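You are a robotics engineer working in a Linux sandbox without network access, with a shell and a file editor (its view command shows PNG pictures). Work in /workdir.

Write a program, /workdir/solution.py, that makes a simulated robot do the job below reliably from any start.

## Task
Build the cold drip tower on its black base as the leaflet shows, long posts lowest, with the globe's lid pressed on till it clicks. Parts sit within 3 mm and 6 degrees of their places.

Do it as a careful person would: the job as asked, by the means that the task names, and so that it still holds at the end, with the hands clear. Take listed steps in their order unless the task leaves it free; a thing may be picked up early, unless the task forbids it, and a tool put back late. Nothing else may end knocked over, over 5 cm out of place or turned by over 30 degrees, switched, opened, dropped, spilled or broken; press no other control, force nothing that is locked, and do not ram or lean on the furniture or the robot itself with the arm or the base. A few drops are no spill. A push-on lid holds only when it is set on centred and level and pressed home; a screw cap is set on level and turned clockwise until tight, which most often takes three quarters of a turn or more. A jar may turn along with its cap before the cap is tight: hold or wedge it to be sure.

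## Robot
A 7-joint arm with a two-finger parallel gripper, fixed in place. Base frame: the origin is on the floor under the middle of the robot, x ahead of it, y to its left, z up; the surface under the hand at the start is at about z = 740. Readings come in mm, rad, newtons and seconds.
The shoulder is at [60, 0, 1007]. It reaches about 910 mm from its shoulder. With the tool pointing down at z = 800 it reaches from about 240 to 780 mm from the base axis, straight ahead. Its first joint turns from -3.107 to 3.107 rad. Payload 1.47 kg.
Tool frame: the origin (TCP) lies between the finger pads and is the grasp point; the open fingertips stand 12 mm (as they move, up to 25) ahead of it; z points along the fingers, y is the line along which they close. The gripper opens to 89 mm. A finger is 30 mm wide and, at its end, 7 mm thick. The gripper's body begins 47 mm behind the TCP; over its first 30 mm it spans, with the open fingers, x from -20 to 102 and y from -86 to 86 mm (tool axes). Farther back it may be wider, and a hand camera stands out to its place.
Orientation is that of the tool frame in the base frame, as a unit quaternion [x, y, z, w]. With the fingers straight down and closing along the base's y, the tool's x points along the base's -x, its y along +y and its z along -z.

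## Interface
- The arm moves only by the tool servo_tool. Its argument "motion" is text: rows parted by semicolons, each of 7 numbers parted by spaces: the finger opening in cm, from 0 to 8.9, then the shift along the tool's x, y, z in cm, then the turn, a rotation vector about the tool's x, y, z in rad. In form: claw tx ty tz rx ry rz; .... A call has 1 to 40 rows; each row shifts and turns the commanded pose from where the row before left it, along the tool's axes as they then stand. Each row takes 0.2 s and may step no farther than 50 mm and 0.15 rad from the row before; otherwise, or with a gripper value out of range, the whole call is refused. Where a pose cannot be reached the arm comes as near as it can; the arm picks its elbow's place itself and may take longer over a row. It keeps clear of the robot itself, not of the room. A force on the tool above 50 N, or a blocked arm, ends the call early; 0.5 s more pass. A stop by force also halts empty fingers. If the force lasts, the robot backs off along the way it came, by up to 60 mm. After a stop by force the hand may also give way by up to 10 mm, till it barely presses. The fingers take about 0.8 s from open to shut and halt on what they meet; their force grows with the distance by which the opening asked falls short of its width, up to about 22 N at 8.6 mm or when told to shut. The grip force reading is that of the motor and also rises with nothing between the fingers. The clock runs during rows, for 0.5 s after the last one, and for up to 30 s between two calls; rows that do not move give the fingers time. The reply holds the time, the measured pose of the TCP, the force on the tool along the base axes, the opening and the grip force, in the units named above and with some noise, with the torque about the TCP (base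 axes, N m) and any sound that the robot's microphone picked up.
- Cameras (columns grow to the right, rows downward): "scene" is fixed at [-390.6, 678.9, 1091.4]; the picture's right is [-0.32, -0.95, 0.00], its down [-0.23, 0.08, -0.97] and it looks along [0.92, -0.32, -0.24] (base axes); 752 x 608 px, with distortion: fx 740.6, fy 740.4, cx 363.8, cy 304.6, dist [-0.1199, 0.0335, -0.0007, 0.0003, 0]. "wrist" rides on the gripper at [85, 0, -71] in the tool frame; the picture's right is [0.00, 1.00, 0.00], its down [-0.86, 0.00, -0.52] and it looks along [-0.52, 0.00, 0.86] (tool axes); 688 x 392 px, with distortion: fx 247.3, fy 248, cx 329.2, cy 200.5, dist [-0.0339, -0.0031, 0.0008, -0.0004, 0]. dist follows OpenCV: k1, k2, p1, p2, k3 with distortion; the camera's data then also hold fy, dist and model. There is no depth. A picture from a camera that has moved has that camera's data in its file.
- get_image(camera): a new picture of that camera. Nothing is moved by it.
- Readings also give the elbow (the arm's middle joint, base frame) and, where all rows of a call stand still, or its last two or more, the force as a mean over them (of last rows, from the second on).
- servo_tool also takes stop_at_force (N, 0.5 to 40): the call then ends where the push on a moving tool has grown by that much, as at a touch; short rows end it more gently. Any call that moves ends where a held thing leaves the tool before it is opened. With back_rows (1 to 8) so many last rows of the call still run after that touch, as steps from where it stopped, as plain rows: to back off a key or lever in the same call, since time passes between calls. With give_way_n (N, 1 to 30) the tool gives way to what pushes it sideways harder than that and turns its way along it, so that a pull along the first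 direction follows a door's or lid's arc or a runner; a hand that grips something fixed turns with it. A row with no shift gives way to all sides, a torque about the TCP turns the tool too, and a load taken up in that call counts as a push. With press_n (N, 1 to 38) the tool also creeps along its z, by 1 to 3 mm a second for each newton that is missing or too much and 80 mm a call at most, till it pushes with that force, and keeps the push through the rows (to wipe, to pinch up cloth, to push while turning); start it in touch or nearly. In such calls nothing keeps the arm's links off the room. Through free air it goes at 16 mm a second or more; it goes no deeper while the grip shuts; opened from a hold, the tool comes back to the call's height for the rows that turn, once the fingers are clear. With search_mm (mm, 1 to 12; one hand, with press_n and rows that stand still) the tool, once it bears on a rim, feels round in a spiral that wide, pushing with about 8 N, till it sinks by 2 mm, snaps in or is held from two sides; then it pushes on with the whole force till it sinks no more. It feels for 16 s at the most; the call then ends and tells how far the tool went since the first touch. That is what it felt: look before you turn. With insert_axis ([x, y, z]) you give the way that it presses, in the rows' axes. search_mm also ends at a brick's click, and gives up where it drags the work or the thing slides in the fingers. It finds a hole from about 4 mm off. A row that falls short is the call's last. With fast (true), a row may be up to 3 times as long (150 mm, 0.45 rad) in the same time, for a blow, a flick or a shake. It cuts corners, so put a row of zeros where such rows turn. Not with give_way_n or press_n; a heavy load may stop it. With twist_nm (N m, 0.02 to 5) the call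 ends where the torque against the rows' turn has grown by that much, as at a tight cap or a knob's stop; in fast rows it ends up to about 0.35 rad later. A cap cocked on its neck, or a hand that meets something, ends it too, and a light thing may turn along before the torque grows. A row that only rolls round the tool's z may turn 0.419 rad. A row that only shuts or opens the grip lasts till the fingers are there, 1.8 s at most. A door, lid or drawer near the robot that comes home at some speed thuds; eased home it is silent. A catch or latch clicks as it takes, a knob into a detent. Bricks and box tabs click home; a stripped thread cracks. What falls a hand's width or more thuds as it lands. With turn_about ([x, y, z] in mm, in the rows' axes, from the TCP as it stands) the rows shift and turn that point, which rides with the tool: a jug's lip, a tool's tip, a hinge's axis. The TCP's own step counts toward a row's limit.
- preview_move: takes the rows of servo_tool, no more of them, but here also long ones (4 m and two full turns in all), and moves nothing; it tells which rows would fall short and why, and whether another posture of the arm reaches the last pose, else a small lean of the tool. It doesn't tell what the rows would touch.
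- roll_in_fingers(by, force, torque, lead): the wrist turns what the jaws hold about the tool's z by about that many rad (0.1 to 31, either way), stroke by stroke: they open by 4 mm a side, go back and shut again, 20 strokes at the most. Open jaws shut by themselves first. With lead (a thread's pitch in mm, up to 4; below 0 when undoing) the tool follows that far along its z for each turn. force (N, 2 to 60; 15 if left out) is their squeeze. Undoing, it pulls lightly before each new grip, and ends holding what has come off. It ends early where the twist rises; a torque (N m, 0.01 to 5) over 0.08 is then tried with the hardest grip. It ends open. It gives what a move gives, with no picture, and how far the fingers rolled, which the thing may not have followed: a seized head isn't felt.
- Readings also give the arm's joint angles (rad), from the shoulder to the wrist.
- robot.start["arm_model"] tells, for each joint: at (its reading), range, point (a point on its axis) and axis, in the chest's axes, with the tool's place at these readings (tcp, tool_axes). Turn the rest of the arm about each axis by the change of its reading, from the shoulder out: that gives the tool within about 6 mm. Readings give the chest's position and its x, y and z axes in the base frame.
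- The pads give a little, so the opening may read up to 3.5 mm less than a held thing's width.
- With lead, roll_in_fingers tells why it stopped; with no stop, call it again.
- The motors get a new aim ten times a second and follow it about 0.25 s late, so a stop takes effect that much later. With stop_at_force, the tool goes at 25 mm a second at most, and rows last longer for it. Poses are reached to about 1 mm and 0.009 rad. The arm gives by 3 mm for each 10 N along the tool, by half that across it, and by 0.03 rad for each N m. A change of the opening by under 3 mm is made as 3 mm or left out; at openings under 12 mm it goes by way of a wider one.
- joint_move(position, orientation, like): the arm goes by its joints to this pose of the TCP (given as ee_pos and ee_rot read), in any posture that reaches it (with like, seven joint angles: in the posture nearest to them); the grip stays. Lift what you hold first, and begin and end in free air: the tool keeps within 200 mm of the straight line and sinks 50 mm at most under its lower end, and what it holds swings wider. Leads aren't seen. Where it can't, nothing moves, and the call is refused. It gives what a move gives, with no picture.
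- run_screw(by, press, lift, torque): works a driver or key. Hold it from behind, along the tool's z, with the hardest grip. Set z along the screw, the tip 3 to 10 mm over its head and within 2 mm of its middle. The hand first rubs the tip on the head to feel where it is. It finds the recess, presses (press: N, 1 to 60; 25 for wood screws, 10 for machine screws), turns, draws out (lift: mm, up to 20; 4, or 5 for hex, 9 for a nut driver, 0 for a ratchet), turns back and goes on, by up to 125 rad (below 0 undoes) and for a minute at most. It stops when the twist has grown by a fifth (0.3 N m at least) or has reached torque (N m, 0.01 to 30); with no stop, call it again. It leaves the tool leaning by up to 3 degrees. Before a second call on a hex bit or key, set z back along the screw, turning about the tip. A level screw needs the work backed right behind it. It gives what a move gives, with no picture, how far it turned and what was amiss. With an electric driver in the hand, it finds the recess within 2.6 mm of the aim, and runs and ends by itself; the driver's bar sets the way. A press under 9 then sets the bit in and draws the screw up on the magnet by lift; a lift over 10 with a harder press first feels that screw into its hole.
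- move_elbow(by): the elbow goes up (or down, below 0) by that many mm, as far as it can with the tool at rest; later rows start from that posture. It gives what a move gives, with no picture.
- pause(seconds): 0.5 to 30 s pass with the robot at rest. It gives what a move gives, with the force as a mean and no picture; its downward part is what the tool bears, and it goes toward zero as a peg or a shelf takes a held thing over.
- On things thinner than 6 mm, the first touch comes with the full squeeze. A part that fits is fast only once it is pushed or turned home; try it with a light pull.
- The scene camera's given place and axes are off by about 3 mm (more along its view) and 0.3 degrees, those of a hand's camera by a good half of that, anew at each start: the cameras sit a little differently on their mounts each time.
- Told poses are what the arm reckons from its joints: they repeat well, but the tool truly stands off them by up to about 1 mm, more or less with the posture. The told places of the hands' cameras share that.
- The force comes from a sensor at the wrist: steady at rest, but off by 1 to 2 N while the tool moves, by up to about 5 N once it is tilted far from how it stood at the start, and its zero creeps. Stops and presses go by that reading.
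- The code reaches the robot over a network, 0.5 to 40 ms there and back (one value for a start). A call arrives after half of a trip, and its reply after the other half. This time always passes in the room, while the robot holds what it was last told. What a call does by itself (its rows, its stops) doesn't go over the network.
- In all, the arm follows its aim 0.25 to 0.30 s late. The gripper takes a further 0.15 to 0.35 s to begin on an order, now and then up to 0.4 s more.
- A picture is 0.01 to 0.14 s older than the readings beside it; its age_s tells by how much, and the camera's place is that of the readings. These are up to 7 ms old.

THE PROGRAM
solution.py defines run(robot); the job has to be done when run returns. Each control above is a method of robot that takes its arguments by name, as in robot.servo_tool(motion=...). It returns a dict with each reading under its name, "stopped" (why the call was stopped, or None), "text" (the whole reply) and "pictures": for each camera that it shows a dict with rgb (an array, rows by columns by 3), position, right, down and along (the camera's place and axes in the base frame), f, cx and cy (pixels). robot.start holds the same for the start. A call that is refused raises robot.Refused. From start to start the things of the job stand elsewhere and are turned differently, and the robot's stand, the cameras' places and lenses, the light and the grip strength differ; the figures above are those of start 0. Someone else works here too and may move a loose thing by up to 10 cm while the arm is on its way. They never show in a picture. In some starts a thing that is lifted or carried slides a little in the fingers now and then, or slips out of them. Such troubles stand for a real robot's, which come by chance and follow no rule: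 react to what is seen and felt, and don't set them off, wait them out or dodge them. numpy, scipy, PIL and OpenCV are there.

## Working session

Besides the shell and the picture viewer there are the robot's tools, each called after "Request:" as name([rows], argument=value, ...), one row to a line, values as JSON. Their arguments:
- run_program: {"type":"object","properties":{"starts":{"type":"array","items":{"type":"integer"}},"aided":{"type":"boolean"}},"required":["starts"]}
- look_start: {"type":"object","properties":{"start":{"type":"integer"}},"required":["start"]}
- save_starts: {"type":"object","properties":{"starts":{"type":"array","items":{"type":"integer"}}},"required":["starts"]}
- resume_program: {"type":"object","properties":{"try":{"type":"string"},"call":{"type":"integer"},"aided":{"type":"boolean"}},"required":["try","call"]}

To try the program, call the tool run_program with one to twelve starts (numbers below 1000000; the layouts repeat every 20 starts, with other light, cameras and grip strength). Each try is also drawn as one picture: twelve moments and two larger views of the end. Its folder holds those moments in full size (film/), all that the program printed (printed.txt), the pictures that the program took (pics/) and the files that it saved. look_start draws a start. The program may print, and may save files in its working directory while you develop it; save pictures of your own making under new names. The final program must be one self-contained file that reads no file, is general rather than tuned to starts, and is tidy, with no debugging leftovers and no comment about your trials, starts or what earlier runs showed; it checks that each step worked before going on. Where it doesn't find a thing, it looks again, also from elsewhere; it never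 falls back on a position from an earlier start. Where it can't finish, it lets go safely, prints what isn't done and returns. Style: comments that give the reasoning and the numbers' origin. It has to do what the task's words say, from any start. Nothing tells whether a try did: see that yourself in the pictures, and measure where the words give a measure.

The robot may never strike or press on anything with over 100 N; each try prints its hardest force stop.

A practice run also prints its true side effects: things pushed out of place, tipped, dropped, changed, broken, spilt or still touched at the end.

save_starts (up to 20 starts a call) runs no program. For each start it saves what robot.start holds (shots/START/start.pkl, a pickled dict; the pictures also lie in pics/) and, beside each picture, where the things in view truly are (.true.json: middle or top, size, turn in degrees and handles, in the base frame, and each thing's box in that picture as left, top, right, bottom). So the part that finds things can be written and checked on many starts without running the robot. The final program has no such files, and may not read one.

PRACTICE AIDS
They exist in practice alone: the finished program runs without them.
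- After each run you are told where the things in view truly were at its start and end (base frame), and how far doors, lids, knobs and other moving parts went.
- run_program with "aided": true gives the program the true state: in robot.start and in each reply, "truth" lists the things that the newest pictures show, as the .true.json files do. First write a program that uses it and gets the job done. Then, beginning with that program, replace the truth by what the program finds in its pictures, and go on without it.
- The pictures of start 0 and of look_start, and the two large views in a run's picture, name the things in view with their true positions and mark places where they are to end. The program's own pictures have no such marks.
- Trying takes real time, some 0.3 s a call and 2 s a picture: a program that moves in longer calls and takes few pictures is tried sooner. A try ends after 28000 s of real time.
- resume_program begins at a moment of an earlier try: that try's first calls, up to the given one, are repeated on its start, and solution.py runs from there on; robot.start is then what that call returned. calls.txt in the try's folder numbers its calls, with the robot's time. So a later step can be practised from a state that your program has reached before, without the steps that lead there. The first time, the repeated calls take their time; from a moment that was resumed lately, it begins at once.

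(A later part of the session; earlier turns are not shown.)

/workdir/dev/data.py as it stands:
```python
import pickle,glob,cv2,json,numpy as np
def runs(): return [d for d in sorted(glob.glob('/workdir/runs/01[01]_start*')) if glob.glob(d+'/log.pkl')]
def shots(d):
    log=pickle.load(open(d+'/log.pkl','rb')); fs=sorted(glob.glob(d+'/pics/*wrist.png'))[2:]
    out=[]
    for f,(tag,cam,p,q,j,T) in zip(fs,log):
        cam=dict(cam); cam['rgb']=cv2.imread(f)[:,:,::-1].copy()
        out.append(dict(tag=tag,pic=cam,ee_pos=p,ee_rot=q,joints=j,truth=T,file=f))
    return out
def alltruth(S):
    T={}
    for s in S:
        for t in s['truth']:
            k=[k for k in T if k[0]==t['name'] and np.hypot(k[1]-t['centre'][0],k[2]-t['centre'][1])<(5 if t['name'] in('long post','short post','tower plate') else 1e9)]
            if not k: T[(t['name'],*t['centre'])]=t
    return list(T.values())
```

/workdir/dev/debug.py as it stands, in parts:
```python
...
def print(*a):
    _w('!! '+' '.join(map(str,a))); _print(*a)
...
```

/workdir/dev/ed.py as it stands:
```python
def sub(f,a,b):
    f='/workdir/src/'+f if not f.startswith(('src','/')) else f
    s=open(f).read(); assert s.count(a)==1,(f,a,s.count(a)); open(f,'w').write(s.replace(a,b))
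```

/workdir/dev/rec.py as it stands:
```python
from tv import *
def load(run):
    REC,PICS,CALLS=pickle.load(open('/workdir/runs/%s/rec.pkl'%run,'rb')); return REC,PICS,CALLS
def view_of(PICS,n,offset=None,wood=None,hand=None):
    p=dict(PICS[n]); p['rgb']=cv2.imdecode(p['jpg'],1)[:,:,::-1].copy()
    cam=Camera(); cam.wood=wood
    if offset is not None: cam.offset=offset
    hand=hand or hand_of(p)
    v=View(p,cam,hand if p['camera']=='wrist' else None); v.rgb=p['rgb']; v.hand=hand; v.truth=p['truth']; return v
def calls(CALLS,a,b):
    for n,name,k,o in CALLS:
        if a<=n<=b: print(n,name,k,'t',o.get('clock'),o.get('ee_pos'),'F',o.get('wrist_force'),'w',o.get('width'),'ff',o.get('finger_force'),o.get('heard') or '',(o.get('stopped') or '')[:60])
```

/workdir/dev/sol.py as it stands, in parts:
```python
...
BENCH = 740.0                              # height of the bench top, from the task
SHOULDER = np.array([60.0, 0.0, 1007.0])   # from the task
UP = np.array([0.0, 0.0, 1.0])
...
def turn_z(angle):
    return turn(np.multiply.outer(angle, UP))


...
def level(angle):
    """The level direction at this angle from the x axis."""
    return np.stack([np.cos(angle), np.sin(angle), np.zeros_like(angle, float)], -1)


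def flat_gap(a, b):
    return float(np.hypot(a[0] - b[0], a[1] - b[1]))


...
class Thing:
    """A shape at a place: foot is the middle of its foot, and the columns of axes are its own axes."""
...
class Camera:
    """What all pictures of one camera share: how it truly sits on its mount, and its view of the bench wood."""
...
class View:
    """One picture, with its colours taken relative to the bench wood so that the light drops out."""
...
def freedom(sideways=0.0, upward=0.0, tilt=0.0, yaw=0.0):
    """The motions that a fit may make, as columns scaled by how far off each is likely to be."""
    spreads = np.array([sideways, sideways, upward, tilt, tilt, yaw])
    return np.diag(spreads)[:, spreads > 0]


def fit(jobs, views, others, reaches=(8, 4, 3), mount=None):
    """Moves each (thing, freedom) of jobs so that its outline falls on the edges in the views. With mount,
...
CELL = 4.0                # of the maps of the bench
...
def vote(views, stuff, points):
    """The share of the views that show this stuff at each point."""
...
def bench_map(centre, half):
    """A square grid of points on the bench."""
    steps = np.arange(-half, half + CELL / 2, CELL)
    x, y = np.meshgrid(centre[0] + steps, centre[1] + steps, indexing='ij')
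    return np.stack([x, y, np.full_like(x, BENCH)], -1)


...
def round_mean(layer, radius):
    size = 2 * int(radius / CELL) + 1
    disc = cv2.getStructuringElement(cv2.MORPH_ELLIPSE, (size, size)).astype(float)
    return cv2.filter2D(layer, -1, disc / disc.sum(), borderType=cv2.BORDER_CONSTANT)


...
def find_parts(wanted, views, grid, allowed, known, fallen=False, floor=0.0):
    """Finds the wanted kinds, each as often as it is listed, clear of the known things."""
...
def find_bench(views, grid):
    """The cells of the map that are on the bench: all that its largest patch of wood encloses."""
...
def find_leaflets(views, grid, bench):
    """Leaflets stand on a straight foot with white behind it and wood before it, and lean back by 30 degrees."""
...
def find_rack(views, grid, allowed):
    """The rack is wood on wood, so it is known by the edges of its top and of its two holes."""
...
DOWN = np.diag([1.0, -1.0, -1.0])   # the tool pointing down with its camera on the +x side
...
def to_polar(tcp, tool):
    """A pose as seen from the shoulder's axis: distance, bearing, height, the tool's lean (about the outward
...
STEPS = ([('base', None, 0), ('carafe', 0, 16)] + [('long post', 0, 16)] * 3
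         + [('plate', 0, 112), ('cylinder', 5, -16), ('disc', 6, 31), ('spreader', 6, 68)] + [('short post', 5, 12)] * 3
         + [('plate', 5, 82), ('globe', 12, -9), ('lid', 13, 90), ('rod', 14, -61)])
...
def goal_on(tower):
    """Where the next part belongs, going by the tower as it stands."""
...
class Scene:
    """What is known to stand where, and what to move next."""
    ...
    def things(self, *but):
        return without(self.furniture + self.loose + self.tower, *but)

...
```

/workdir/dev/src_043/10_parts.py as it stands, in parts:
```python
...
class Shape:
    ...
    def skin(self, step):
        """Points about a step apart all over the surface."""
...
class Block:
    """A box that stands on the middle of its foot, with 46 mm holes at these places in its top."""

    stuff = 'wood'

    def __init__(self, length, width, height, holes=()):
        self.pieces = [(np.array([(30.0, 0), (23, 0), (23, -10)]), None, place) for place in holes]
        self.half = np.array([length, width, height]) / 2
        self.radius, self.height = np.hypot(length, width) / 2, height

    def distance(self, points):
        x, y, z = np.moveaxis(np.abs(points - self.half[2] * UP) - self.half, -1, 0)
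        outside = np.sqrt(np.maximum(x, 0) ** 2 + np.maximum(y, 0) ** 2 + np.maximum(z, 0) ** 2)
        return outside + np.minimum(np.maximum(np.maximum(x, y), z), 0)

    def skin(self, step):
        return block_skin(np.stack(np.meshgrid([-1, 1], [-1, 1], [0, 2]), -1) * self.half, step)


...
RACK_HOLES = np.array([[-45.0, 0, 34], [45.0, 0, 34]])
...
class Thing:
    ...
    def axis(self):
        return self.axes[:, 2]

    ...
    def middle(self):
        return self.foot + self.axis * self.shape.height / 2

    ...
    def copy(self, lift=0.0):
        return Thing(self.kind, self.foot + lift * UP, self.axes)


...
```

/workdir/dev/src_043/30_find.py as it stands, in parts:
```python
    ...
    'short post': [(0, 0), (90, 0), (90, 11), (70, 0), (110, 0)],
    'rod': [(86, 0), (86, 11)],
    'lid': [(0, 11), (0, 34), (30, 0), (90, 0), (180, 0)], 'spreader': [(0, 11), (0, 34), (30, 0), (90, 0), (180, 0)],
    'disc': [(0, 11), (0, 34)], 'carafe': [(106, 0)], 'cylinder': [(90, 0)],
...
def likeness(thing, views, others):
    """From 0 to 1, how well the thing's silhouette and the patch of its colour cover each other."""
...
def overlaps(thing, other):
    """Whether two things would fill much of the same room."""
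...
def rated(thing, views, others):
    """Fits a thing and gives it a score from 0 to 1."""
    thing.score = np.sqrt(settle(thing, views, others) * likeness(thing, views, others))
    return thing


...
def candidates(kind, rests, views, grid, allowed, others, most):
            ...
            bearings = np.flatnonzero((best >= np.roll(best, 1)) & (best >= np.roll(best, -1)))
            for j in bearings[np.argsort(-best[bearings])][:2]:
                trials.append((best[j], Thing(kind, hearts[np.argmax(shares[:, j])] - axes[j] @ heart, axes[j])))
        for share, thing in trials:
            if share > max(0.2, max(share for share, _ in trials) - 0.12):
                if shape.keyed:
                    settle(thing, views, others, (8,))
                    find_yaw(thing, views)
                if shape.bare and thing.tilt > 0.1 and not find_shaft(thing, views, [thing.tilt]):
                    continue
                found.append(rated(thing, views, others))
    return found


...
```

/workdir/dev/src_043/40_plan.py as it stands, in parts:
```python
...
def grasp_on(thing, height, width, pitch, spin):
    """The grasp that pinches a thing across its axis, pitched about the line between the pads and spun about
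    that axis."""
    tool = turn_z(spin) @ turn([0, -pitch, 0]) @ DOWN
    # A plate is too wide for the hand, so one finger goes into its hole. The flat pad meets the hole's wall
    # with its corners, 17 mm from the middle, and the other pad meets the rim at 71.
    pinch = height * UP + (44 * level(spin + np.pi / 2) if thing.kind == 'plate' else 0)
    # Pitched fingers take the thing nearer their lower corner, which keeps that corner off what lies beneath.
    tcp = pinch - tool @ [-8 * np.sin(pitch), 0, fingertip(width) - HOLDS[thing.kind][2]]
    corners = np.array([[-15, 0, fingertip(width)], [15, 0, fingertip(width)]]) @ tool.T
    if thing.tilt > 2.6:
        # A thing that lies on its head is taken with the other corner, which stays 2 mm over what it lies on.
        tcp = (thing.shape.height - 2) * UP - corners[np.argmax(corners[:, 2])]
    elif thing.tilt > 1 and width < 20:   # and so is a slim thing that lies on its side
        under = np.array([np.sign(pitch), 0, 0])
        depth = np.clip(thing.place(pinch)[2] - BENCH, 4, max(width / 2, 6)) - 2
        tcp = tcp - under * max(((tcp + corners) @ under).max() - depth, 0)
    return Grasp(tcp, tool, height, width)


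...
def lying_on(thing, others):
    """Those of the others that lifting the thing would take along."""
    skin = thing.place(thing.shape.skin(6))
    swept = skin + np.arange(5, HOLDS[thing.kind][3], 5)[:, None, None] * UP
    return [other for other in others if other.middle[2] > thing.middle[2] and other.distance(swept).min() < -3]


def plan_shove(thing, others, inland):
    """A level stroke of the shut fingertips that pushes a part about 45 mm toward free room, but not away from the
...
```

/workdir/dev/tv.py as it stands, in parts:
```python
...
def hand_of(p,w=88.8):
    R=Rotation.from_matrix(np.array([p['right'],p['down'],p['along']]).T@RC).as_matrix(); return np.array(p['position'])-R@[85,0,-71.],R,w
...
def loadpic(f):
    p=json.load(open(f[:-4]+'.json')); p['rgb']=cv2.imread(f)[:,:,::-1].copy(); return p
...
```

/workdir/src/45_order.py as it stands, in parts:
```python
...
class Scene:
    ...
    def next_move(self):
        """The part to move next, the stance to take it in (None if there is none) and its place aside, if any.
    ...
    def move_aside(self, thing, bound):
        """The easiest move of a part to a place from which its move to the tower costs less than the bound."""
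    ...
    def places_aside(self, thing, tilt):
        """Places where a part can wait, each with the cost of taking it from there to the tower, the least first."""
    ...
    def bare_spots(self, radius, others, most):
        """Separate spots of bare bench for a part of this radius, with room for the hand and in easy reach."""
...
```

View /workdir/dev/t.png

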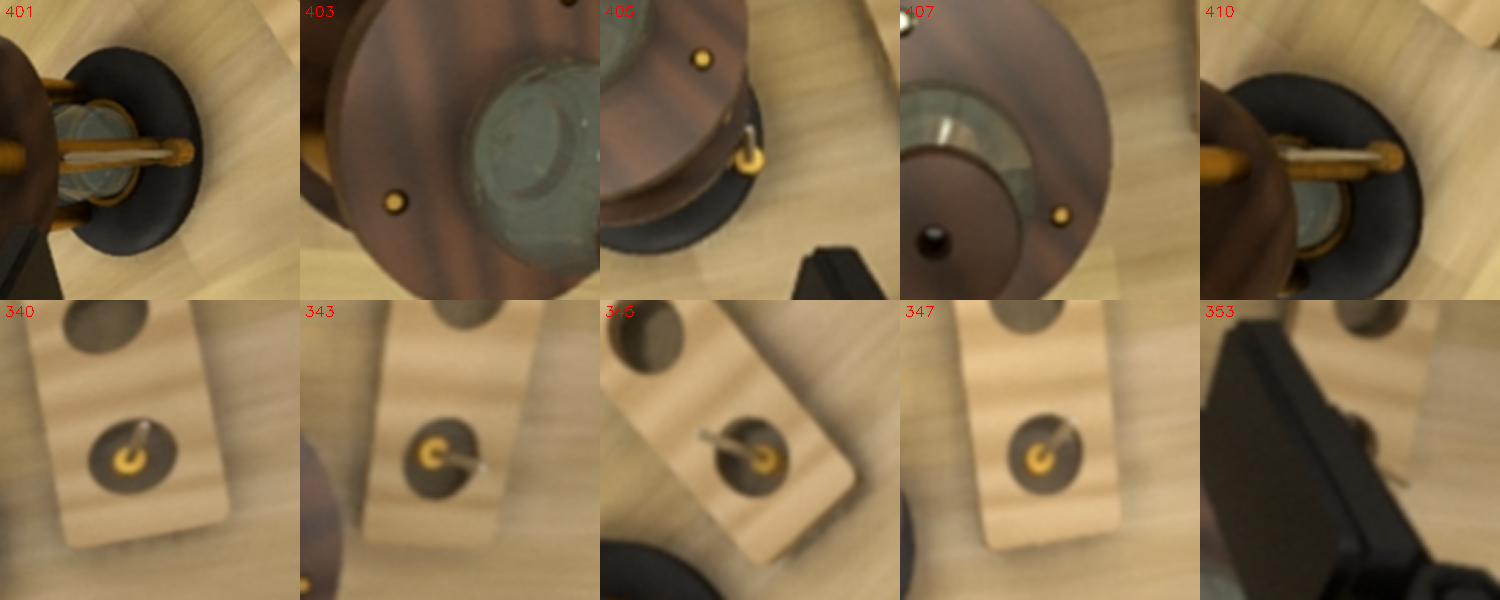

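```bash
cd /workdir; cp -r src dev/src_045; cat src/[0-9]*.py > dev/sol.py; cat > dev/world.py <<'E'
# rebuilds a clean run's survey offline from its pictures
from tv import *
import glob
def pics_of(run):
    fs=sorted(glob.glob(f'/workdir/runs/{run}/pics/*_wrist.png'),key=lambda f:int(f.split('/')[-1].split('_')[0]))
    return {int(f.split('/')[-1].split('_')[0]):f for f in fs}
def survey(run):
    F=pics_of(run); ns=[n for n in F if n>0]; cam=Camera()
    mk=lambda n:(lambda p:View(p,cam,hand_of(p)))(loadpic(F[n]))
    views=[mk(n) for n in ns[3:11]]; cam.wood=np.median([v.wood for v in views],0); tw=[mk(n) for n in ns[11:14]]
    g=bench_map(SHOULDER,760); b=find_parts(['base'],views,g,find_bench(views,g),[])[0]; bearing=to_polar(b.foot,DOWN)[1]
    S=Scene(); S.bearing=bearing; S.grid=bench_map(SHOULDER+480*level(bearing),680); S.bench=find_bench(views,S.grid)
    S.furniture=find_leaflets(views,S.grid,S.bench)
    for leaflet in S.furniture:
        under=(S.grid-leaflet.foot)@turn_z(leaflet.yaw); S.bench&=(np.abs(under[...,0])>230)|(under[...,1]<0)
    wood=S.bench&(round_mean(vote(views,'wood',S.grid),8)>0.6)
    S.bare=np.dstack([S.grid,CELL*ndimage.distance_transform_edt(wood)])[::4,::4].reshape(-1,4)
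    racks=find_rack(views,S.grid,S.bench); S.furniture+=racks
    flats=find_parts(['base','plate','plate'],views,S.grid,S.bench,S.furniture)
    fit([(t,freedom(3,0,0,0.05)) for t in flats],views+tw,flats,(5,3,3),mount=freedom(1.2,2.5,0.003,0.003))
    for r in racks: fit([(r,freedom(3,0,0,0.03))],views+tw,flats)
    S.tower,S.loose=flats[:1],flats[1:]
    kinds=[k for k,_,_ in STEPS if k not in('base','plate')]
    for t in find_parts(kinds,views,S.grid,S.bench,S.things()):
        S.loose.append(t)
        if t.kind in('rod','long post','short post'): S.furniture.append(Thing(t.kind.split()[-1]+' stand',np.r_[t.foot[:2],BENCH]))
    d=lambda L:[(t.kind,t.foot,t.axes) for t in L]
    return dict(furniture=d(S.furniture),loose=d(S.loose),tower=d(S.tower),offset=cam.offset,wood=cam.wood,tint=cam.tint,bearing=bearing,bench=S.bench,bare=S.bare,woody=wood)
def world(run,height):
    f=f'/workdir/dev/w_{run}.pkl'
    if not os.path.exists(f): pickle.dump(survey(run),open(f,'wb'))
    s=pickle.load(open(f,'rb')); S=Scene()
    for k in('furniture','loose','tower'): setattr(S,k,[Thing(*t) for t in s[k]])
    S.bearing,S.bench,S.bare,S.s=s['bearing'],s['bench'],s['bare'],s; S.grid=bench_map(SHOULDER+480*level(S.bearing),680)
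    while len(S.tower)<height:
        g=goal_on(S.tower); S.tower.append(g); S.loose.remove(min((t for t in S.loose if t.kind==g.kind),key=lambda t:flat_gap(t.foot,SHOULDER)))
    cam=Camera(); cam.offset,cam.wood,cam.tint=s['offset'],s['wood'],s['tint']; F=pics_of(run)
    def view(n):
        p=loadpic(F[n]); v=View(p,cam,hand_of(p)); v.rgb=p['rgb']; return v
    S.view,S.ns=view,sorted(F)
    return S
import os
E
cd dev; time python3 - <<'E'
from world import *
for run,first in(('045_start513',395),('045_start521',335)):
    S=world(run,15); print([(t.kind,t.foot.round()) for t in S.furniture+S.tower[:1]+S.loose]); print([n for n in S.ns if n>=first][:30])
E
```

```text
[('leaflet', array([786., 264., 740.])), ('rack', array([654., 154., 740.])), ('post stand', array([268., 560., 740.])), ('post stand', array([226., 517., 740.])), ('post stand', array([183., 475., 740.])), ('post stand', array([268., 475., 740.])), ('post stand', array([311., 518., 740.])), ('post stand', array([226., 433., 740.])), ('rod stand', array([780.,  -3., 740.])), ('base', array([488., 272., 740.])), ('rod', array([780.,  -3., 746.]))]
[395, 397, 399, 401, 403, 405, 407, 410, 412, 414, 416, 418, 420, 422, 424, 426, 428, 431, 433, 435, 437, 439, 441, 443, 445, 447, 449, 451, 454, 456]
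[('leaflet', array([737., 361., 740.])), ('rack', array([549., 260., 740.])), ('post stand', array([ 78., 581., 740.])), ('post stand', array([163., 666., 740.])), ('post stand', array([120., 539., 740.])), ('post stand', array([163., 581., 740.])), ('post stand', array([205., 624., 740.])), ('post stand', array([120., 623., 740.])), ('rod stand', array([676., 103., 740.])), ('base', array([381., 324., 740.])), ('rod', array([676., 103., 746.]))]
[336, 338, 340, 343, 345, 347, 349, 351, 353, 355, 357, 359, 362, 364, 366, 368, 370, 372, 374, 376, 378, 381, 383, 385, 387, 389, 391, 393, 395, 397]
real	0m20.957s
user	0m21.112s
sys	0m0.264s
```

```bash
cd /workdir; python3 - <<'E'
import sys; sys.path.insert(0,'dev')
from ed import sub
sub('src/10_parts.py','''        self.half = np.array([length, width, height]) / 2
''','''        self.half, self.holes = np.array([length, width, height]) / 2, holes
''')
sub('src/10_parts.py','''        return outside + np.minimum(np.maximum(np.maximum(x, y), z), 0)
''','''        distance = outside + np.minimum(np.maximum(np.maximum(x, y), z), 0)
        for hole in self.holes:
            distance = np.maximum(distance, 23 - np.linalg.norm((points - hole)[..., :2], axis=-1))
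        return distance
''')
sub('src/10_parts.py','with 46 mm holes at these places in its top.','with 46 mm holes down from these places in its top.')
sub('src/30_find.py',"    'rod': [(86, 0), (86, 11)],\n","    'rod': [(86, 0), (86, 11), (180, 0)],\n")
sub('src/30_find.py',"if shape.bare and thing.tilt > 0.1 and not find_shaft","if shape.bare and 0.1 < thing.tilt < 3 and not find_shaft")
sub('src/40_plan.py',"    if thing.tilt > 2.6:\n","    if thing.tilt > 2.6 and height > thing.shape.bare:\n")
E
cat src/[0-9]*.py > dev/sol.py; cd dev; cat > t74.py <<'E'
from world import *
for run,first,true in(('045_start513',401,(507,200,804)),('045_start521',340,(519,228,788))):
    S=world(run,15); S.loose=[]; ns=[n for n in S.ns if n>=first]
    print(run,'true',true)
    for name,sel in(('again',ns[:4]),('tower',ns[4:7]),('sweep',ns[7:15]),('tower2',ns[15:18])):
        V=[S.view(n) for n in sel]
        g=bench_map(true,200); f=find_parts(['rod'],V,g,np.ones(g.shape[:2],bool),S.things(),True)
        print(' ',name,sel,[(t.middle.round(),round(np.degrees(t.tilt)),round(t.score,2)) for t in f])
        flat=S.tower[0]; g=bench_map(flat.foot,100); f=find_parts(['rod'],V,g,np.linalg.norm((g-flat.foot)[...,:2],axis=-1)<80,S.things(),True,16)
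        print('     on base',[(t.middle.round(),round(np.degrees(t.tilt)),round(t.score,2)) for t in f])
        t=Thing('rod',np.array(true)+48*UP,DOWN); rated(t,V,S.things()); print('     from truth',t.middle.round(1),round(np.degrees(t.tilt)),round(t.score,2),'like',likeness(t,V,S.things()))
E
time python3 t74.py
```

```text
045_start513 true (507, 200, 804)
  again [401, 403, 405, 407] []
     on base [(array([506., 201., 804.]), 180, np.float64(0.5))]
     from truth [505.7 201.1 804.3] 180 0.5 like 0.622368307239858
  tower [410, 412, 414] []
     on base [(array([506., 201., 804.]), 180, np.float64(0.46))]
     from truth [506.  200.8 804.2] 180 0.46 like 0.5149670218163369
  sweep [416, 418, 420, 422, 424, 426, 428, 431] []
     on base [(array([506., 201., 804.]), 180, np.float64(0.46))]
     from truth [506.3 201.1 804. ] 180 0.45 like 0.5430147795723312
  tower2 [433, 435, 437] []
     on base []
     from truth [506.4 201.9 804. ] 180 0.4 like 0.4203051466278115
045_start521 true (519, 228, 788)
  again [340, 343, 345, 347] [(array([519., 229., 788.]), 180, np.float64(0.42))]
     on base []
     from truth [519.4 228.6 788. ] 180 0.42 like 0.6038577770721945
  tower [349, 351, 353] []
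     on base []
     from truth [519. 228. 788.] 180 0.0 like 0.0
  sweep [355, 357, 359, 362, 364, 366, 368, 370] [(array([519., 229., 788.]), 180, np.float64(0.35))]
     on base []
     from truth [519.4 228.7 788. ] 180 0.35 like 0.4703820141791627
  tower2 [372, 374, 376] []
     on base []
     from truth [519. 228. 788.] 180 0.0 like 0.0
real	0m8.220s
user	0m8.295s
sys	0m0.108s
```

```bash
cd /workdir/dev; cat > t75.py <<'E'
from world import *
import time
def show(S,rod):
    S.loose=[rod]; S.foreseen=False; t0=time.time()
    thing,st,place=S.next_move()
    if st: print('   move cost %.1f'%st.cost,'h',st.grasp.height,'polar',to_polar(st.tcp,st.tool),'open',st.opening,'place',place and (place.middle.round(),round(np.degrees(place.tilt))),'%.0fs'%(time.time()-t0))
    else:
        inland=S.grid[CELL*ndimage.distance_transform_edt(S.bench)>40]; s=plan_shove(rod,S.things(rod),inland)
        print('   no move; lying_on',[t.kind for t in lying_on(rod,S.things(rod))],'shove',s and (s[0].round(),(s[2]-s[0]).round(),to_polar(s[0],s[1])),'%.0fs'%(time.time()-t0))
for run,true in(('045_start513',(506,201,804)),('045_start521',(519,228,788))):
    S=world(run,15); print(run); show(S,Thing('rod',np.array(true)+48*UP,DOWN))
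    rack=[t for t in S.furniture if t.kind=='rack'][0]
    for h in RACK_HOLES: print('  hole'); show(S,Thing('rod',rack.place(h)+62*UP,DOWN))
    for a in np.arange(0,6,1.05):
        for r,z in((72,112),(100,96)):
            rod=Thing('rod',S.tower[0].foot+r*level(a)+z*UP,DOWN)
            if any(overlaps(rod,o) for o in S.things()): continue
            print('  r',r,'a',round(a,1)); show(S,rod)
E
time python3 t75.py
```

```text
045_start513
   no move; lying_on ['plate'] shove (array([426., 208., 788.]), array([ 48., -13.,   0.]), array([421.36,   0.52, 787.92,   0.8 ,  -0.07,  -2.09])) 11s
  hole
   move cost 6.2 h 36 polar [562.1    0.18 806.17   0.82  -0.47   1.05] open 26.0 place (array([474.,  40., 746.]), 86) 11s
  hole
   move cost 5.6 h 36 polar [637.98   0.26 806.17   0.77  -0.54   0.96] open 26.0 place (array([474.,  40., 746.]), 86) 11s
  r 72 a 0.0
   no move; lying_on ['plate'] shove (array([561., 244., 796.]), array([25., 43.,  0.]), array([557.49,   0.45, 795.61,   0.8 ,   0.04,  -0.45])) 11s
  r 100 a 0.0
   move cost 5.8 h 36 polar [587.51   0.43 803.71   1.01  -0.27   1.31] open 26.0 place (array([346., 376., 746.]), 86) 16s
  r 72 a 1.0
   no move; lying_on ['plate'] shove (array([492., 336., 788.]), array([43., 25.,  0.]), array([547.83,   0.66, 787.82,  -0.8 ,   0.03,   0.96])) 7s
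  r 100 a 1.0
   move cost 6.7 h 56 polar [597.12   0.68 778.76  -1.26  -0.02  -1.56] open 20.0 place (array([474.,  40., 746.]), 86) 18s
  r 72 a 2.1
   no move; lying_on ['plate'] shove (array([531., 348., 788.]), array([-50.,   0.,   0.]), array([585.23,   0.64, 787.82,  -0.8 ,  -0.06,   1.07])) 9s
  r 100 a 2.1
   move cost 7.4 h 56 polar [527.17   0.8  778.76  -1.21   0.35  -1.85] open 26.0 place (array([474.,  40., 746.]), 86) 19s
  r 72 a 3.2
   no move; lying_on ['plate'] shove (array([412., 226., 783.]), array([-13.,  48.,   0.]), array([418.14,   0.57, 783.25,  -0.52,  -0.61,   1.08])) 11s
  r 100 a 3.2
   move cost 6.7 h 36 polar [435.1    0.74 804.95  -0.92   0.38   1.18] open 26.0 place (array([474.,  40., 746.]), 86) 16s
  r 72 a 4.2
   no move; lying_on ['plate'] shove (array([481., 194., 788.]), array([-50.,   0.,   0.]), array([463.92,   0.43, 787.92,   0.8 ,   0.05,  -1.94])) 10s
  r 100 a 4.2
   move cost 6.7 h 36 polar [428.92   0.4  804.95   0.95   0.3   -1.27] open 26.0 place (array([474.,  40., 746.]), 86) 15s
  r 72 a 5.2
   no move; lying_on ['plate'] shove (array([586., 234., 788.]), array([-43., -25.,   0.]), array([575.38,   0.42, 787.56,   0.4 ,   0.  ,  -1.49])) 13s
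  r 100 a 5.2
   move cost 6.4 h 36 polar [502.11   0.33 806.17   0.83  -0.45   1.07] open 26.0 place (array([474.,  40., 746.]), 86) 19s
045_start521
   move cost 6.1 h 36 polar [518.97   0.41 804.95   0.95   0.28  -1.29] open 26.0 place (array([613.,  -3., 746.]), 86) 13s
  hole
   move cost 6.1 h 36 polar [517.14   0.42 804.95   0.96   0.28  -1.29] open 26.0 place (array([613.,  -3., 746.]), 86) 13s
  hole
   move cost 6.0 h 36 polar [584.88   0.47 806.17   0.84  -0.43   1.1 ] open 26.0 place (array([613.,  -3., 746.]), 86) 11s
  r 72 a 0.0
   no move; lying_on ['plate'] shove (array([461., 296., 796.]), array([13., 48.,  0.]), array([498.15,   0.64, 795.61,   0.8 ,   0.04,  -0.45])) 15s
  r 100 a 0.0
   move cost 6.3 h 36 polar [524.59   0.61 806.17   0.91  -0.24   1.31] open 26.0 place (array([613.,  -3., 746.]), 86) 19s
  r 72 a 1.0
   no move; lying_on ['plate'] shove None 20s
  r 100 a 1.0
   move cost 5.9 h 36 polar [557.58   0.88 804.95  -0.98   0.18   1.39] open 26.0 place (array([613.,  -3., 746.]), 86) 19s
  r 72 a 2.1
   no move; lying_on ['plate'] shove (array([367., 397., 788.]), array([-48.,  13.,   0.]), array([501.62,   0.91, 787.79,  -0.58,   0.55,   0.52])) 8s
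  r 100 a 2.1
   move cost 5.8 h 36 polar [499.39   1.04 804.95  -0.94   0.33   1.23] open 26.0 place (array([613.,  -3., 746.]), 86) 19s
  r 72 a 3.2
   no move; lying_on ['plate'] shove (array([335., 395., 788.]), array([-25., -43.,   0.]), array([480.8 ,   0.96, 787.88,  -0.59,  -0.54,   1.95])) 13s
  r 100 a 3.2
   move cost 5.7 h 36 polar [406.8    1.02 804.95  -0.78   0.62   0.9 ] open 26.0 place (array([613.,  -3., 746.]), 86) 15s
  r 72 a 4.2
   no move; lying_on ['plate'] shove (array([377., 253., 788.]), array([-48., -13.,   0.]), array([406.08,   0.67, 787.92,   0.8 ,   0.05,  -1.93])) 8s
  r 100 a 4.2
   move cost 5.9 h 36 polar [361.39   0.65 804.95   0.99   0.05  -1.52] open 26.0 place (array([613.,  -3., 746.]), 86) 13s
  r 72 a 5.2
   no move; lying_on ['plate'] shove (array([344., 248., 788.]), array([50.,  0.,  0.]), array([376.77,   0.72, 787.92,   0.8 ,  -0.07,  -2.09])) 6s
  r 100 a 5.2
   move cost 5.9 h 36 polar [441.8    0.51 804.95   0.99   0.01  -1.56] open 26.0 place (array([613.,  -3., 746.]), 86) 18s
real	6m47.813s
user	6m44.796s
sys	0m24.467s
```

```bash
cd /workdir/dev; cat drops.py; for f in t70 t71 t72 t73; do echo "-- $f"; head -20 $f.py | cut -c1-220; done; ls ../runs | sed 's/_start.*//' | uniq -c | tail -20
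```

```text
# the look-again after each drop, as offline cases
from rec import *
import glob,re,os
def cases(pattern):
    for run in sorted(glob.glob('/workdir/runs/'+pattern)):
        if not os.path.exists(run+'/rec.pkl'): continue
        run=run.split('/')[-1]; L=open('/workdir/runs/%s/log.txt'%run).read()
        kinds=re.findall(r'Setback: the (.*) slipped out',L)
        if not kinds: continue
        R,P,C=load(run)
        ends=[]; last=0
        for l in L.splitlines():
            t=l.split()
            if t and t[0].isdigit(): last=int(t[0])
            if 'slipped out' in l: ends.append(last)
        for kind,n in zip(kinds,ends):
            r=[r for r in R if r['pic']<=n][-1]
            ks=[k for k in sorted(P) if k>n][:7]
            views=[view_of(P,k,r['offset'],r['wood']) for k in ks]
            known=[Thing(*t) for t in r['things']]
            hand=[o for m,_,_,o in C if m>n and 'ee_pos' in o][0]
            tr=[t for v in views for t in (v.truth['things'] if isinstance(v.truth,dict) else v.truth or []) if NAMES.get(t['name'])==kind and not any(k.kind==kind and np.linalg.norm(k.middle-t['centre'])<8 for k in known)]
            yield run,kind,ks,views,known,np.r_[hand['ee_pos'][:2],760],(tr[-1] if tr else None)
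if __name__=='__main__':
    import time
    for run,kind,ks,views,known,point,t in cases(sys.argv[1]):
        if len(sys.argv)>2 and not re.search(sys.argv[2],kind): continue
        grid=bench_map(point,200); t0=time.time()
        f=find_parts([kind],views[:4],grid,np.ones(grid.shape[:2],bool),known,True)
        print(run,ks[0],kind,'true',t and (t['centre'],t['tilt']),'moved %.0f'%flat_gap(point,t['centre']) if t else '','|',*['%.2f err %s tilt %.0f'%(x.score,(x.middle-(t['centre'] if t else 0)).round(),np.degrees(x.tilt)) for x in f],'%.0fs'%(time.time()-t0),flush=True)
-- t70
from rec import *
R,P,C=load('043_start414')
ks=[k for k in sorted(P) if 294<=k<=301]
print(ks)
ims=[cv2.imdecode(P[k]['jpg'],1)[:260,150:540] for k in ks[:4]]
cv2.imwrite('t.png',cv2.resize(np.vstack([np.hstack(ims[:2]),np.hstack(ims[2:4])]),None,fx=1.5,fy=1.5))
for k in (160,192,216,301):
  for t in P[k]['truth']['things'] if isinstance(P[k]['truth'],dict) else P[k]['truth']:
    if 'disc' in t['name']: print(k,t['name'],t['centre'],t.get('tilt'))
r=[r for r in R if r['pic']==301][0]
views=[view_of(P,k,r['offset'],r['wood']) for k in ks]
things=[Thing(*t) for t in r['things']]
print([(t.kind,t.foot.round()) for t in things if t.kind in('rack','lid','disc')])
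grid=bench_map(np.array([506,145,740.]),200)
for d in fallen_discs(views,grid.reshape(-1,3),things): print(d.middle.round(),np.degrees(d.tilt).round(),d.score)
-- t71
from drops import *
import sol
old=list(FALLEN['disc']); new=old+[(30,0),(60,0),(90,0)]
def both(views,grid,known,t,label):
    out=[]
    for rests in (old,new):
        FALLEN['disc']=rests
        f=find_parts(['disc'],views,grid,np.ones(grid.shape[:2],bool),known,True)
        out.append(' '.join('%.2f err %s tilt %.0f'%(x.score,(x.middle-(t['centre'] if t else 0)).round(),np.degrees(x.tilt)) for x in f))
    print(label,'true',t and (t['centre'],t['tilt']),'| OLD',out[0],'| NEW',out[1],flush=True)
R,P,C=load('043_start414')
ks=[295,297,299,301]
r=[r for r in R if r['pic']==301][0]
views=[view_of(P,k,r['offset'],r['wood']) for k in ks]
things=[Thing(*t) for t in r['things']]
both(views,bench_map(np.array([506,145,740.]),200),things,dict(centre=[483,153,768],tilt=54),'414b')
for pat in ('02[0-4]_*','043_*'):
  for run,kind,ks,views,known,point,t in cases(pat):
    if kind=='disc': both(views[:4],bench_map(point,200),known,t,run)
-- t72
from rec import *
import glob,os,re
for run in sorted(glob.glob('/workdir/runs/02[0-4]_*')+glob.glob('/workdir/runs/04[0-3]_*')):
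    if not os.path.exists(run+'/rec.pkl'): continue
    run=run.split('/')[-1]
    L=open('/workdir/runs/%s/log.txt'%run).read()
    if 'slipped' not in L and 'not in its seat' not in L: continue
    R,P,C=load(run); done=set()
    for r in R:
        if r['tag']!='checked' or r['pic'] in done: continue
        ks=[k for k in sorted(P) if r['pic']-9<=k<=r['pic']][-3:]
        if len(ks)<3 or r['thing'][0] not in('long post','short post','plate'): continue
        done.add(r['pic'])
        try: things=[Thing(*t) for t in r['things']]
        except KeyError: continue
        top=Thing(*r['thing'])
        posts=[t for t in things if t.kind.endswith('post') and t.tilt<0.1 and flat_gap(t.foot,top.foot)<110 and t.foot[2]>753 and 0<=top.foot[2]-t.foot[2]+3<120 and (top.kind=='plate' and top.foot[2]-t.foot[2]>50 or t.k
        views=[view_of(P,k,r['offset'],r['wood']) for k in ks]
        tr=[t for v in views for t in (v.truth['things'] if isinstance(v.truth,dict) else v.truth or [])]
        out=[]
-- t73
from rec import *
import glob,os,re,collections
rows=collections.defaultdict(list)
for run in sorted(glob.glob('/workdir/runs/0[1-4]*')):
    if not os.path.exists(run+'/rec.pkl'): continue
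    run=run.split('/')[-1]; L=open('/workdir/runs/%s/log.txt'%run).read()
    kinds=re.findall(r'Setback: the (.*) slipped out',L)
    if not kinds: continue
    R,P,C=load(run)
    ends=[]; last=0
    for l in L.splitlines():
        t=l.split()
        if t and t[0].isdigit(): last=int(t[0])
        if 'slipped out' in l: ends.append(last)
    for kind,n in zip(kinds,ends):
        rs=[r for r in R if r['pic']<=n]
        if not rs: continue
        known=[Thing(*t) for t in rs[-1]['things'] if t[0] in SHAPES]
        ks=[k for k in sorted(P) if k>n][:7]
        if not ks or not P[ks[0]]['truth']: continue
     12 021
      1 022
     12 023
     12 024
      1 025
      1 026
      1 027
      1 028
      1 029
      1 030
      1 031
      1 032
     12 033
      1 039
     12 040
     12 041
      1 042
     12 043
     12 044
     12 045
```

View /workdir/runs/045_start517/film.png

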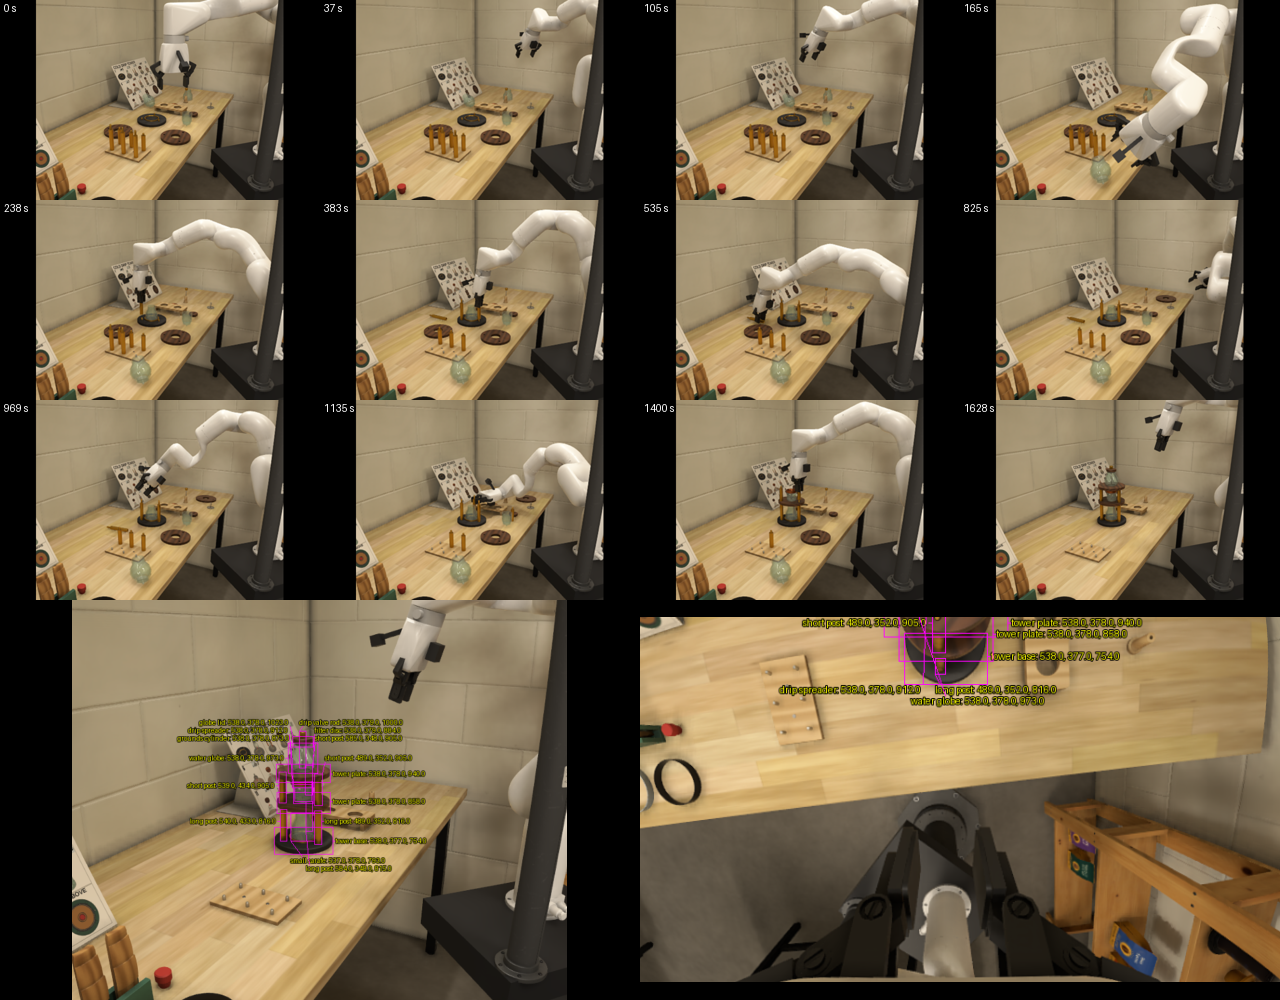

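```bash
cd /workdir/dev; cat > t76.py <<'E'
from world import *
S=world('045_start517',4); F=pics_of('045_start517')
print([(t.kind,t.foot.round()) for t in S.furniture[:2]+S.tower[:1]+S.loose])
ns=[n for n in S.ns if 70<=n<=330]
ims=[]
for n in ns:
    p=loadpic(F[n]); tcp,R,_=hand_of(p); 
    im=cv2.resize(p['rgb'][:,:,::-1],None,fx=0.28,fy=0.28,interpolation=cv2.INTER_AREA).copy(); cv2.putText(im,str(n),(2,12),0,0.45,(0,0,255),1); ims.append(im)
ims=ims[:96]; ims+=[ims[0]*0]*(-len(ims)%8)
cv2.imwrite('t.png',np.vstack([np.hstack(ims[i:i+8]) for i in range(0,len(ims),8)]))
E
python3 t76.py
```

```text
[('leaflet', array([883., 299., 740.])), ('rack', array([654., 225., 740.])), ('base', array([537., 378., 740.])), ('plate', array([309., 327., 740.])), ('plate', array([452., 576., 740.])), ('long post', array([268., 631., 750.])), ('short post', array([310., 588., 750.])), ('short post', array([226., 503., 750.])), ('short post', array([268., 546., 750.])), ('rod', array([781.,  68., 746.])), ('lid', array([542., 125., 740.])), ('spreader', array([718., 182., 740.])), ('disc', array([634., -40., 740.])), ('globe', array([734., 314., 752.])), ('cylinder', array([423., 220., 740.]))]
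```

View /workdir/dev/t.png

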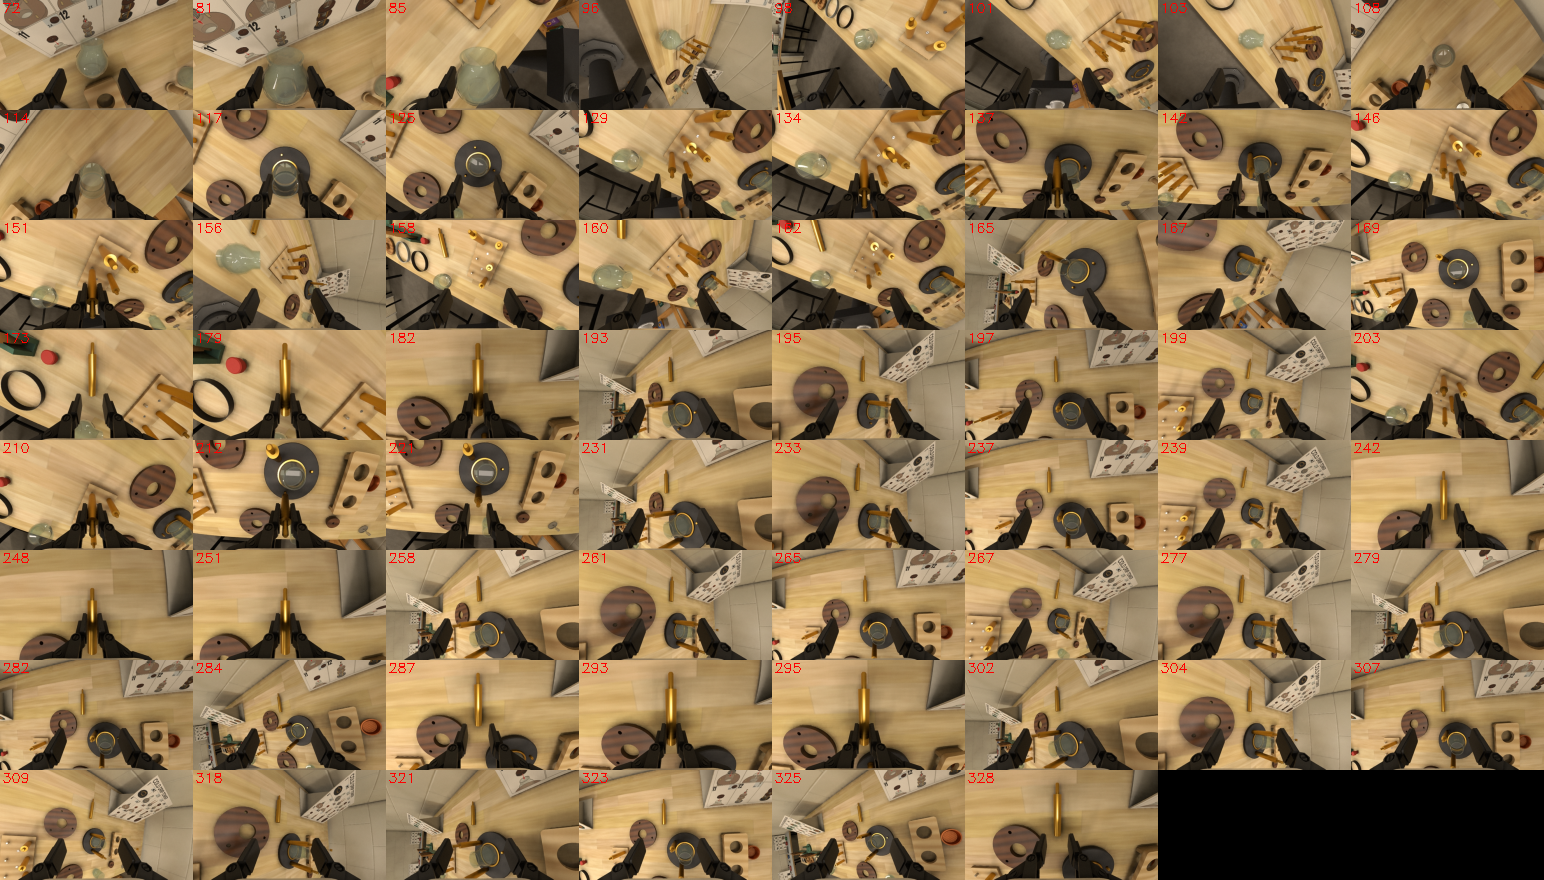

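```bash
cd /workdir/dev; cat > t77.py <<'E'
from world import *
import time
def scene():
    S=world('045_start517',3); 
    S.loose=[t for t in S.loose if t.kind not in('long post','globe')]
    V=[S.view(n) for n in (156,158,160,162)]; g=bench_map([200,620],200)
    f=find_parts(['long post','long post','globe'],V,g,np.ones(g.shape[:2],bool),S.things(),True); S.loose+=f
    return S,f
if __name__=='__main__':
    S,f=scene(); print([(t.kind,t.middle.round(),t.axis.round(1)) for t in f])
    post=[t for t in f if t.kind=='long post' and t.tilt>1][0]
    im=np.dstack([S.s['woody']*120+S.bench*60]*3).astype(np.uint8).copy()
    px=lambda p:tuple(int(v) for v in ((np.array(p)-S.grid[0,0])[1::-1]/CELL))
    for t in S.things():
        for p in t.place(t.shape.skin(8)): cv2.circle(im,px(p),0,(255,150,0),-1)
    for r in (300,470,640): cv2.circle(im,px(SHOULDER),int(r/CELL),(0,200,0),1)
    for s in S.bare_spots(post.span,S.things(post),8): print('spot',s,flat_gap(s,SHOULDER)); cv2.circle(im,px(s),3,(0,0,255),-1)
    for s in S.bare_spots(20,S.things(post),8): print('small spot',s,flat_gap(s,SHOULDER)); cv2.circle(im,px(s),2,(0,255,255),-1)
    cv2.imwrite('t.png',cv2.resize(im[::-1,::-1],None,fx=2.5,fy=2.5,interpolation=0))
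    t0=time.time()
    for pl,l in S.places_aside(post,np.pi/2): print(pl.middle.round(),pl.axis.round(1),round(l,1))
    m=S.move_aside(post,np.inf); print(m and (m[1].cost,m[1].grasp.height,to_polar(m[1].tcp,m[1].tool),m[2].middle,m[2].axis),time.time()-t0)
E
python3 t77.py
```

```text
[('long post', array([268., 630., 810.]), array([0., 0., 1.])), ('long post', array([109., 710., 749.]), array([ 0.3,  1. , -0. ])), ('globe', array([ 44., 559., 778.]), array([ 0.9, -0. ,  0.5]))]
spot [635.38 627.15 740.  ] 851.103770241747
spot [635.38 547.15 740.  ] 793.9985988594613
spot [699.38 595.15 740.  ] 873.503676419338
spot [603.38 691.15 740.  ] 879.1748499916739
spot [843.38 195.15 740.  ] 807.3207093688684
spot [763.38 -60.85 740.  ] 706.0068458809993
spot [379.38 739.15 740.  ] 805.1985327733768
spot [539.38 739.15 740.  ] 880.9915677265504
small spot [459.38 147.15 740.  ] 425.62530422751894
small spot [347.38 467.15 740.  ] 548.4663023897303
small spot [523.38  35.15 740.  ] 464.7107615153991
small spot [507.38 211.15 740.  ] 494.704377734195
small spot [235.38 419.15 740.  ] 454.3610321784707
small spot [603.38  51.15 740.  ] 545.7816367618566
small spot [171.38 387.15 740.  ] 402.8521073306668
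small spot [123.38 451.15 740.  ] 455.5792609375851
[635. 627. 749.] [-0.7 -0.7  0. ] 4.8
[699. 595. 749.] [-0.7 -0.7  0. ] 9.5
[635. 627. 749.] [ 0.7 -0.7  0. ] 10.0
[635. 627. 749.] [0.7 0.7 0. ] 10.0
[635. 627. 749.] [-0.7  0.7  0. ] 10.0
[635. 547. 749.] [ 0.7 -0.7  0. ] 10.0
[635. 547. 749.] [0.7 0.7 0. ] 10.0
[635. 547. 749.] [-0.7  0.7  0. ] 10.0
[635. 547. 749.] [-0.7 -0.7  0. ] 10.0
[699. 595. 749.] [ 0.7 -0.7  0. ] 10.0
[699. 595. 749.] [ 0.7  0.7 -0. ] 10.0
[699. 595. 749.] [-0.7  0.7  0. ] 10.0
(np.float64(2.748293137024165), 18, array([675.2 ,   1.51, 770.92,  -0.04,  -0.22,  -0.2 ]), array([635.38, 547.15, 748.9 ]), array([0.72, 0.69, 0.  ])) 4.780004978179932
```

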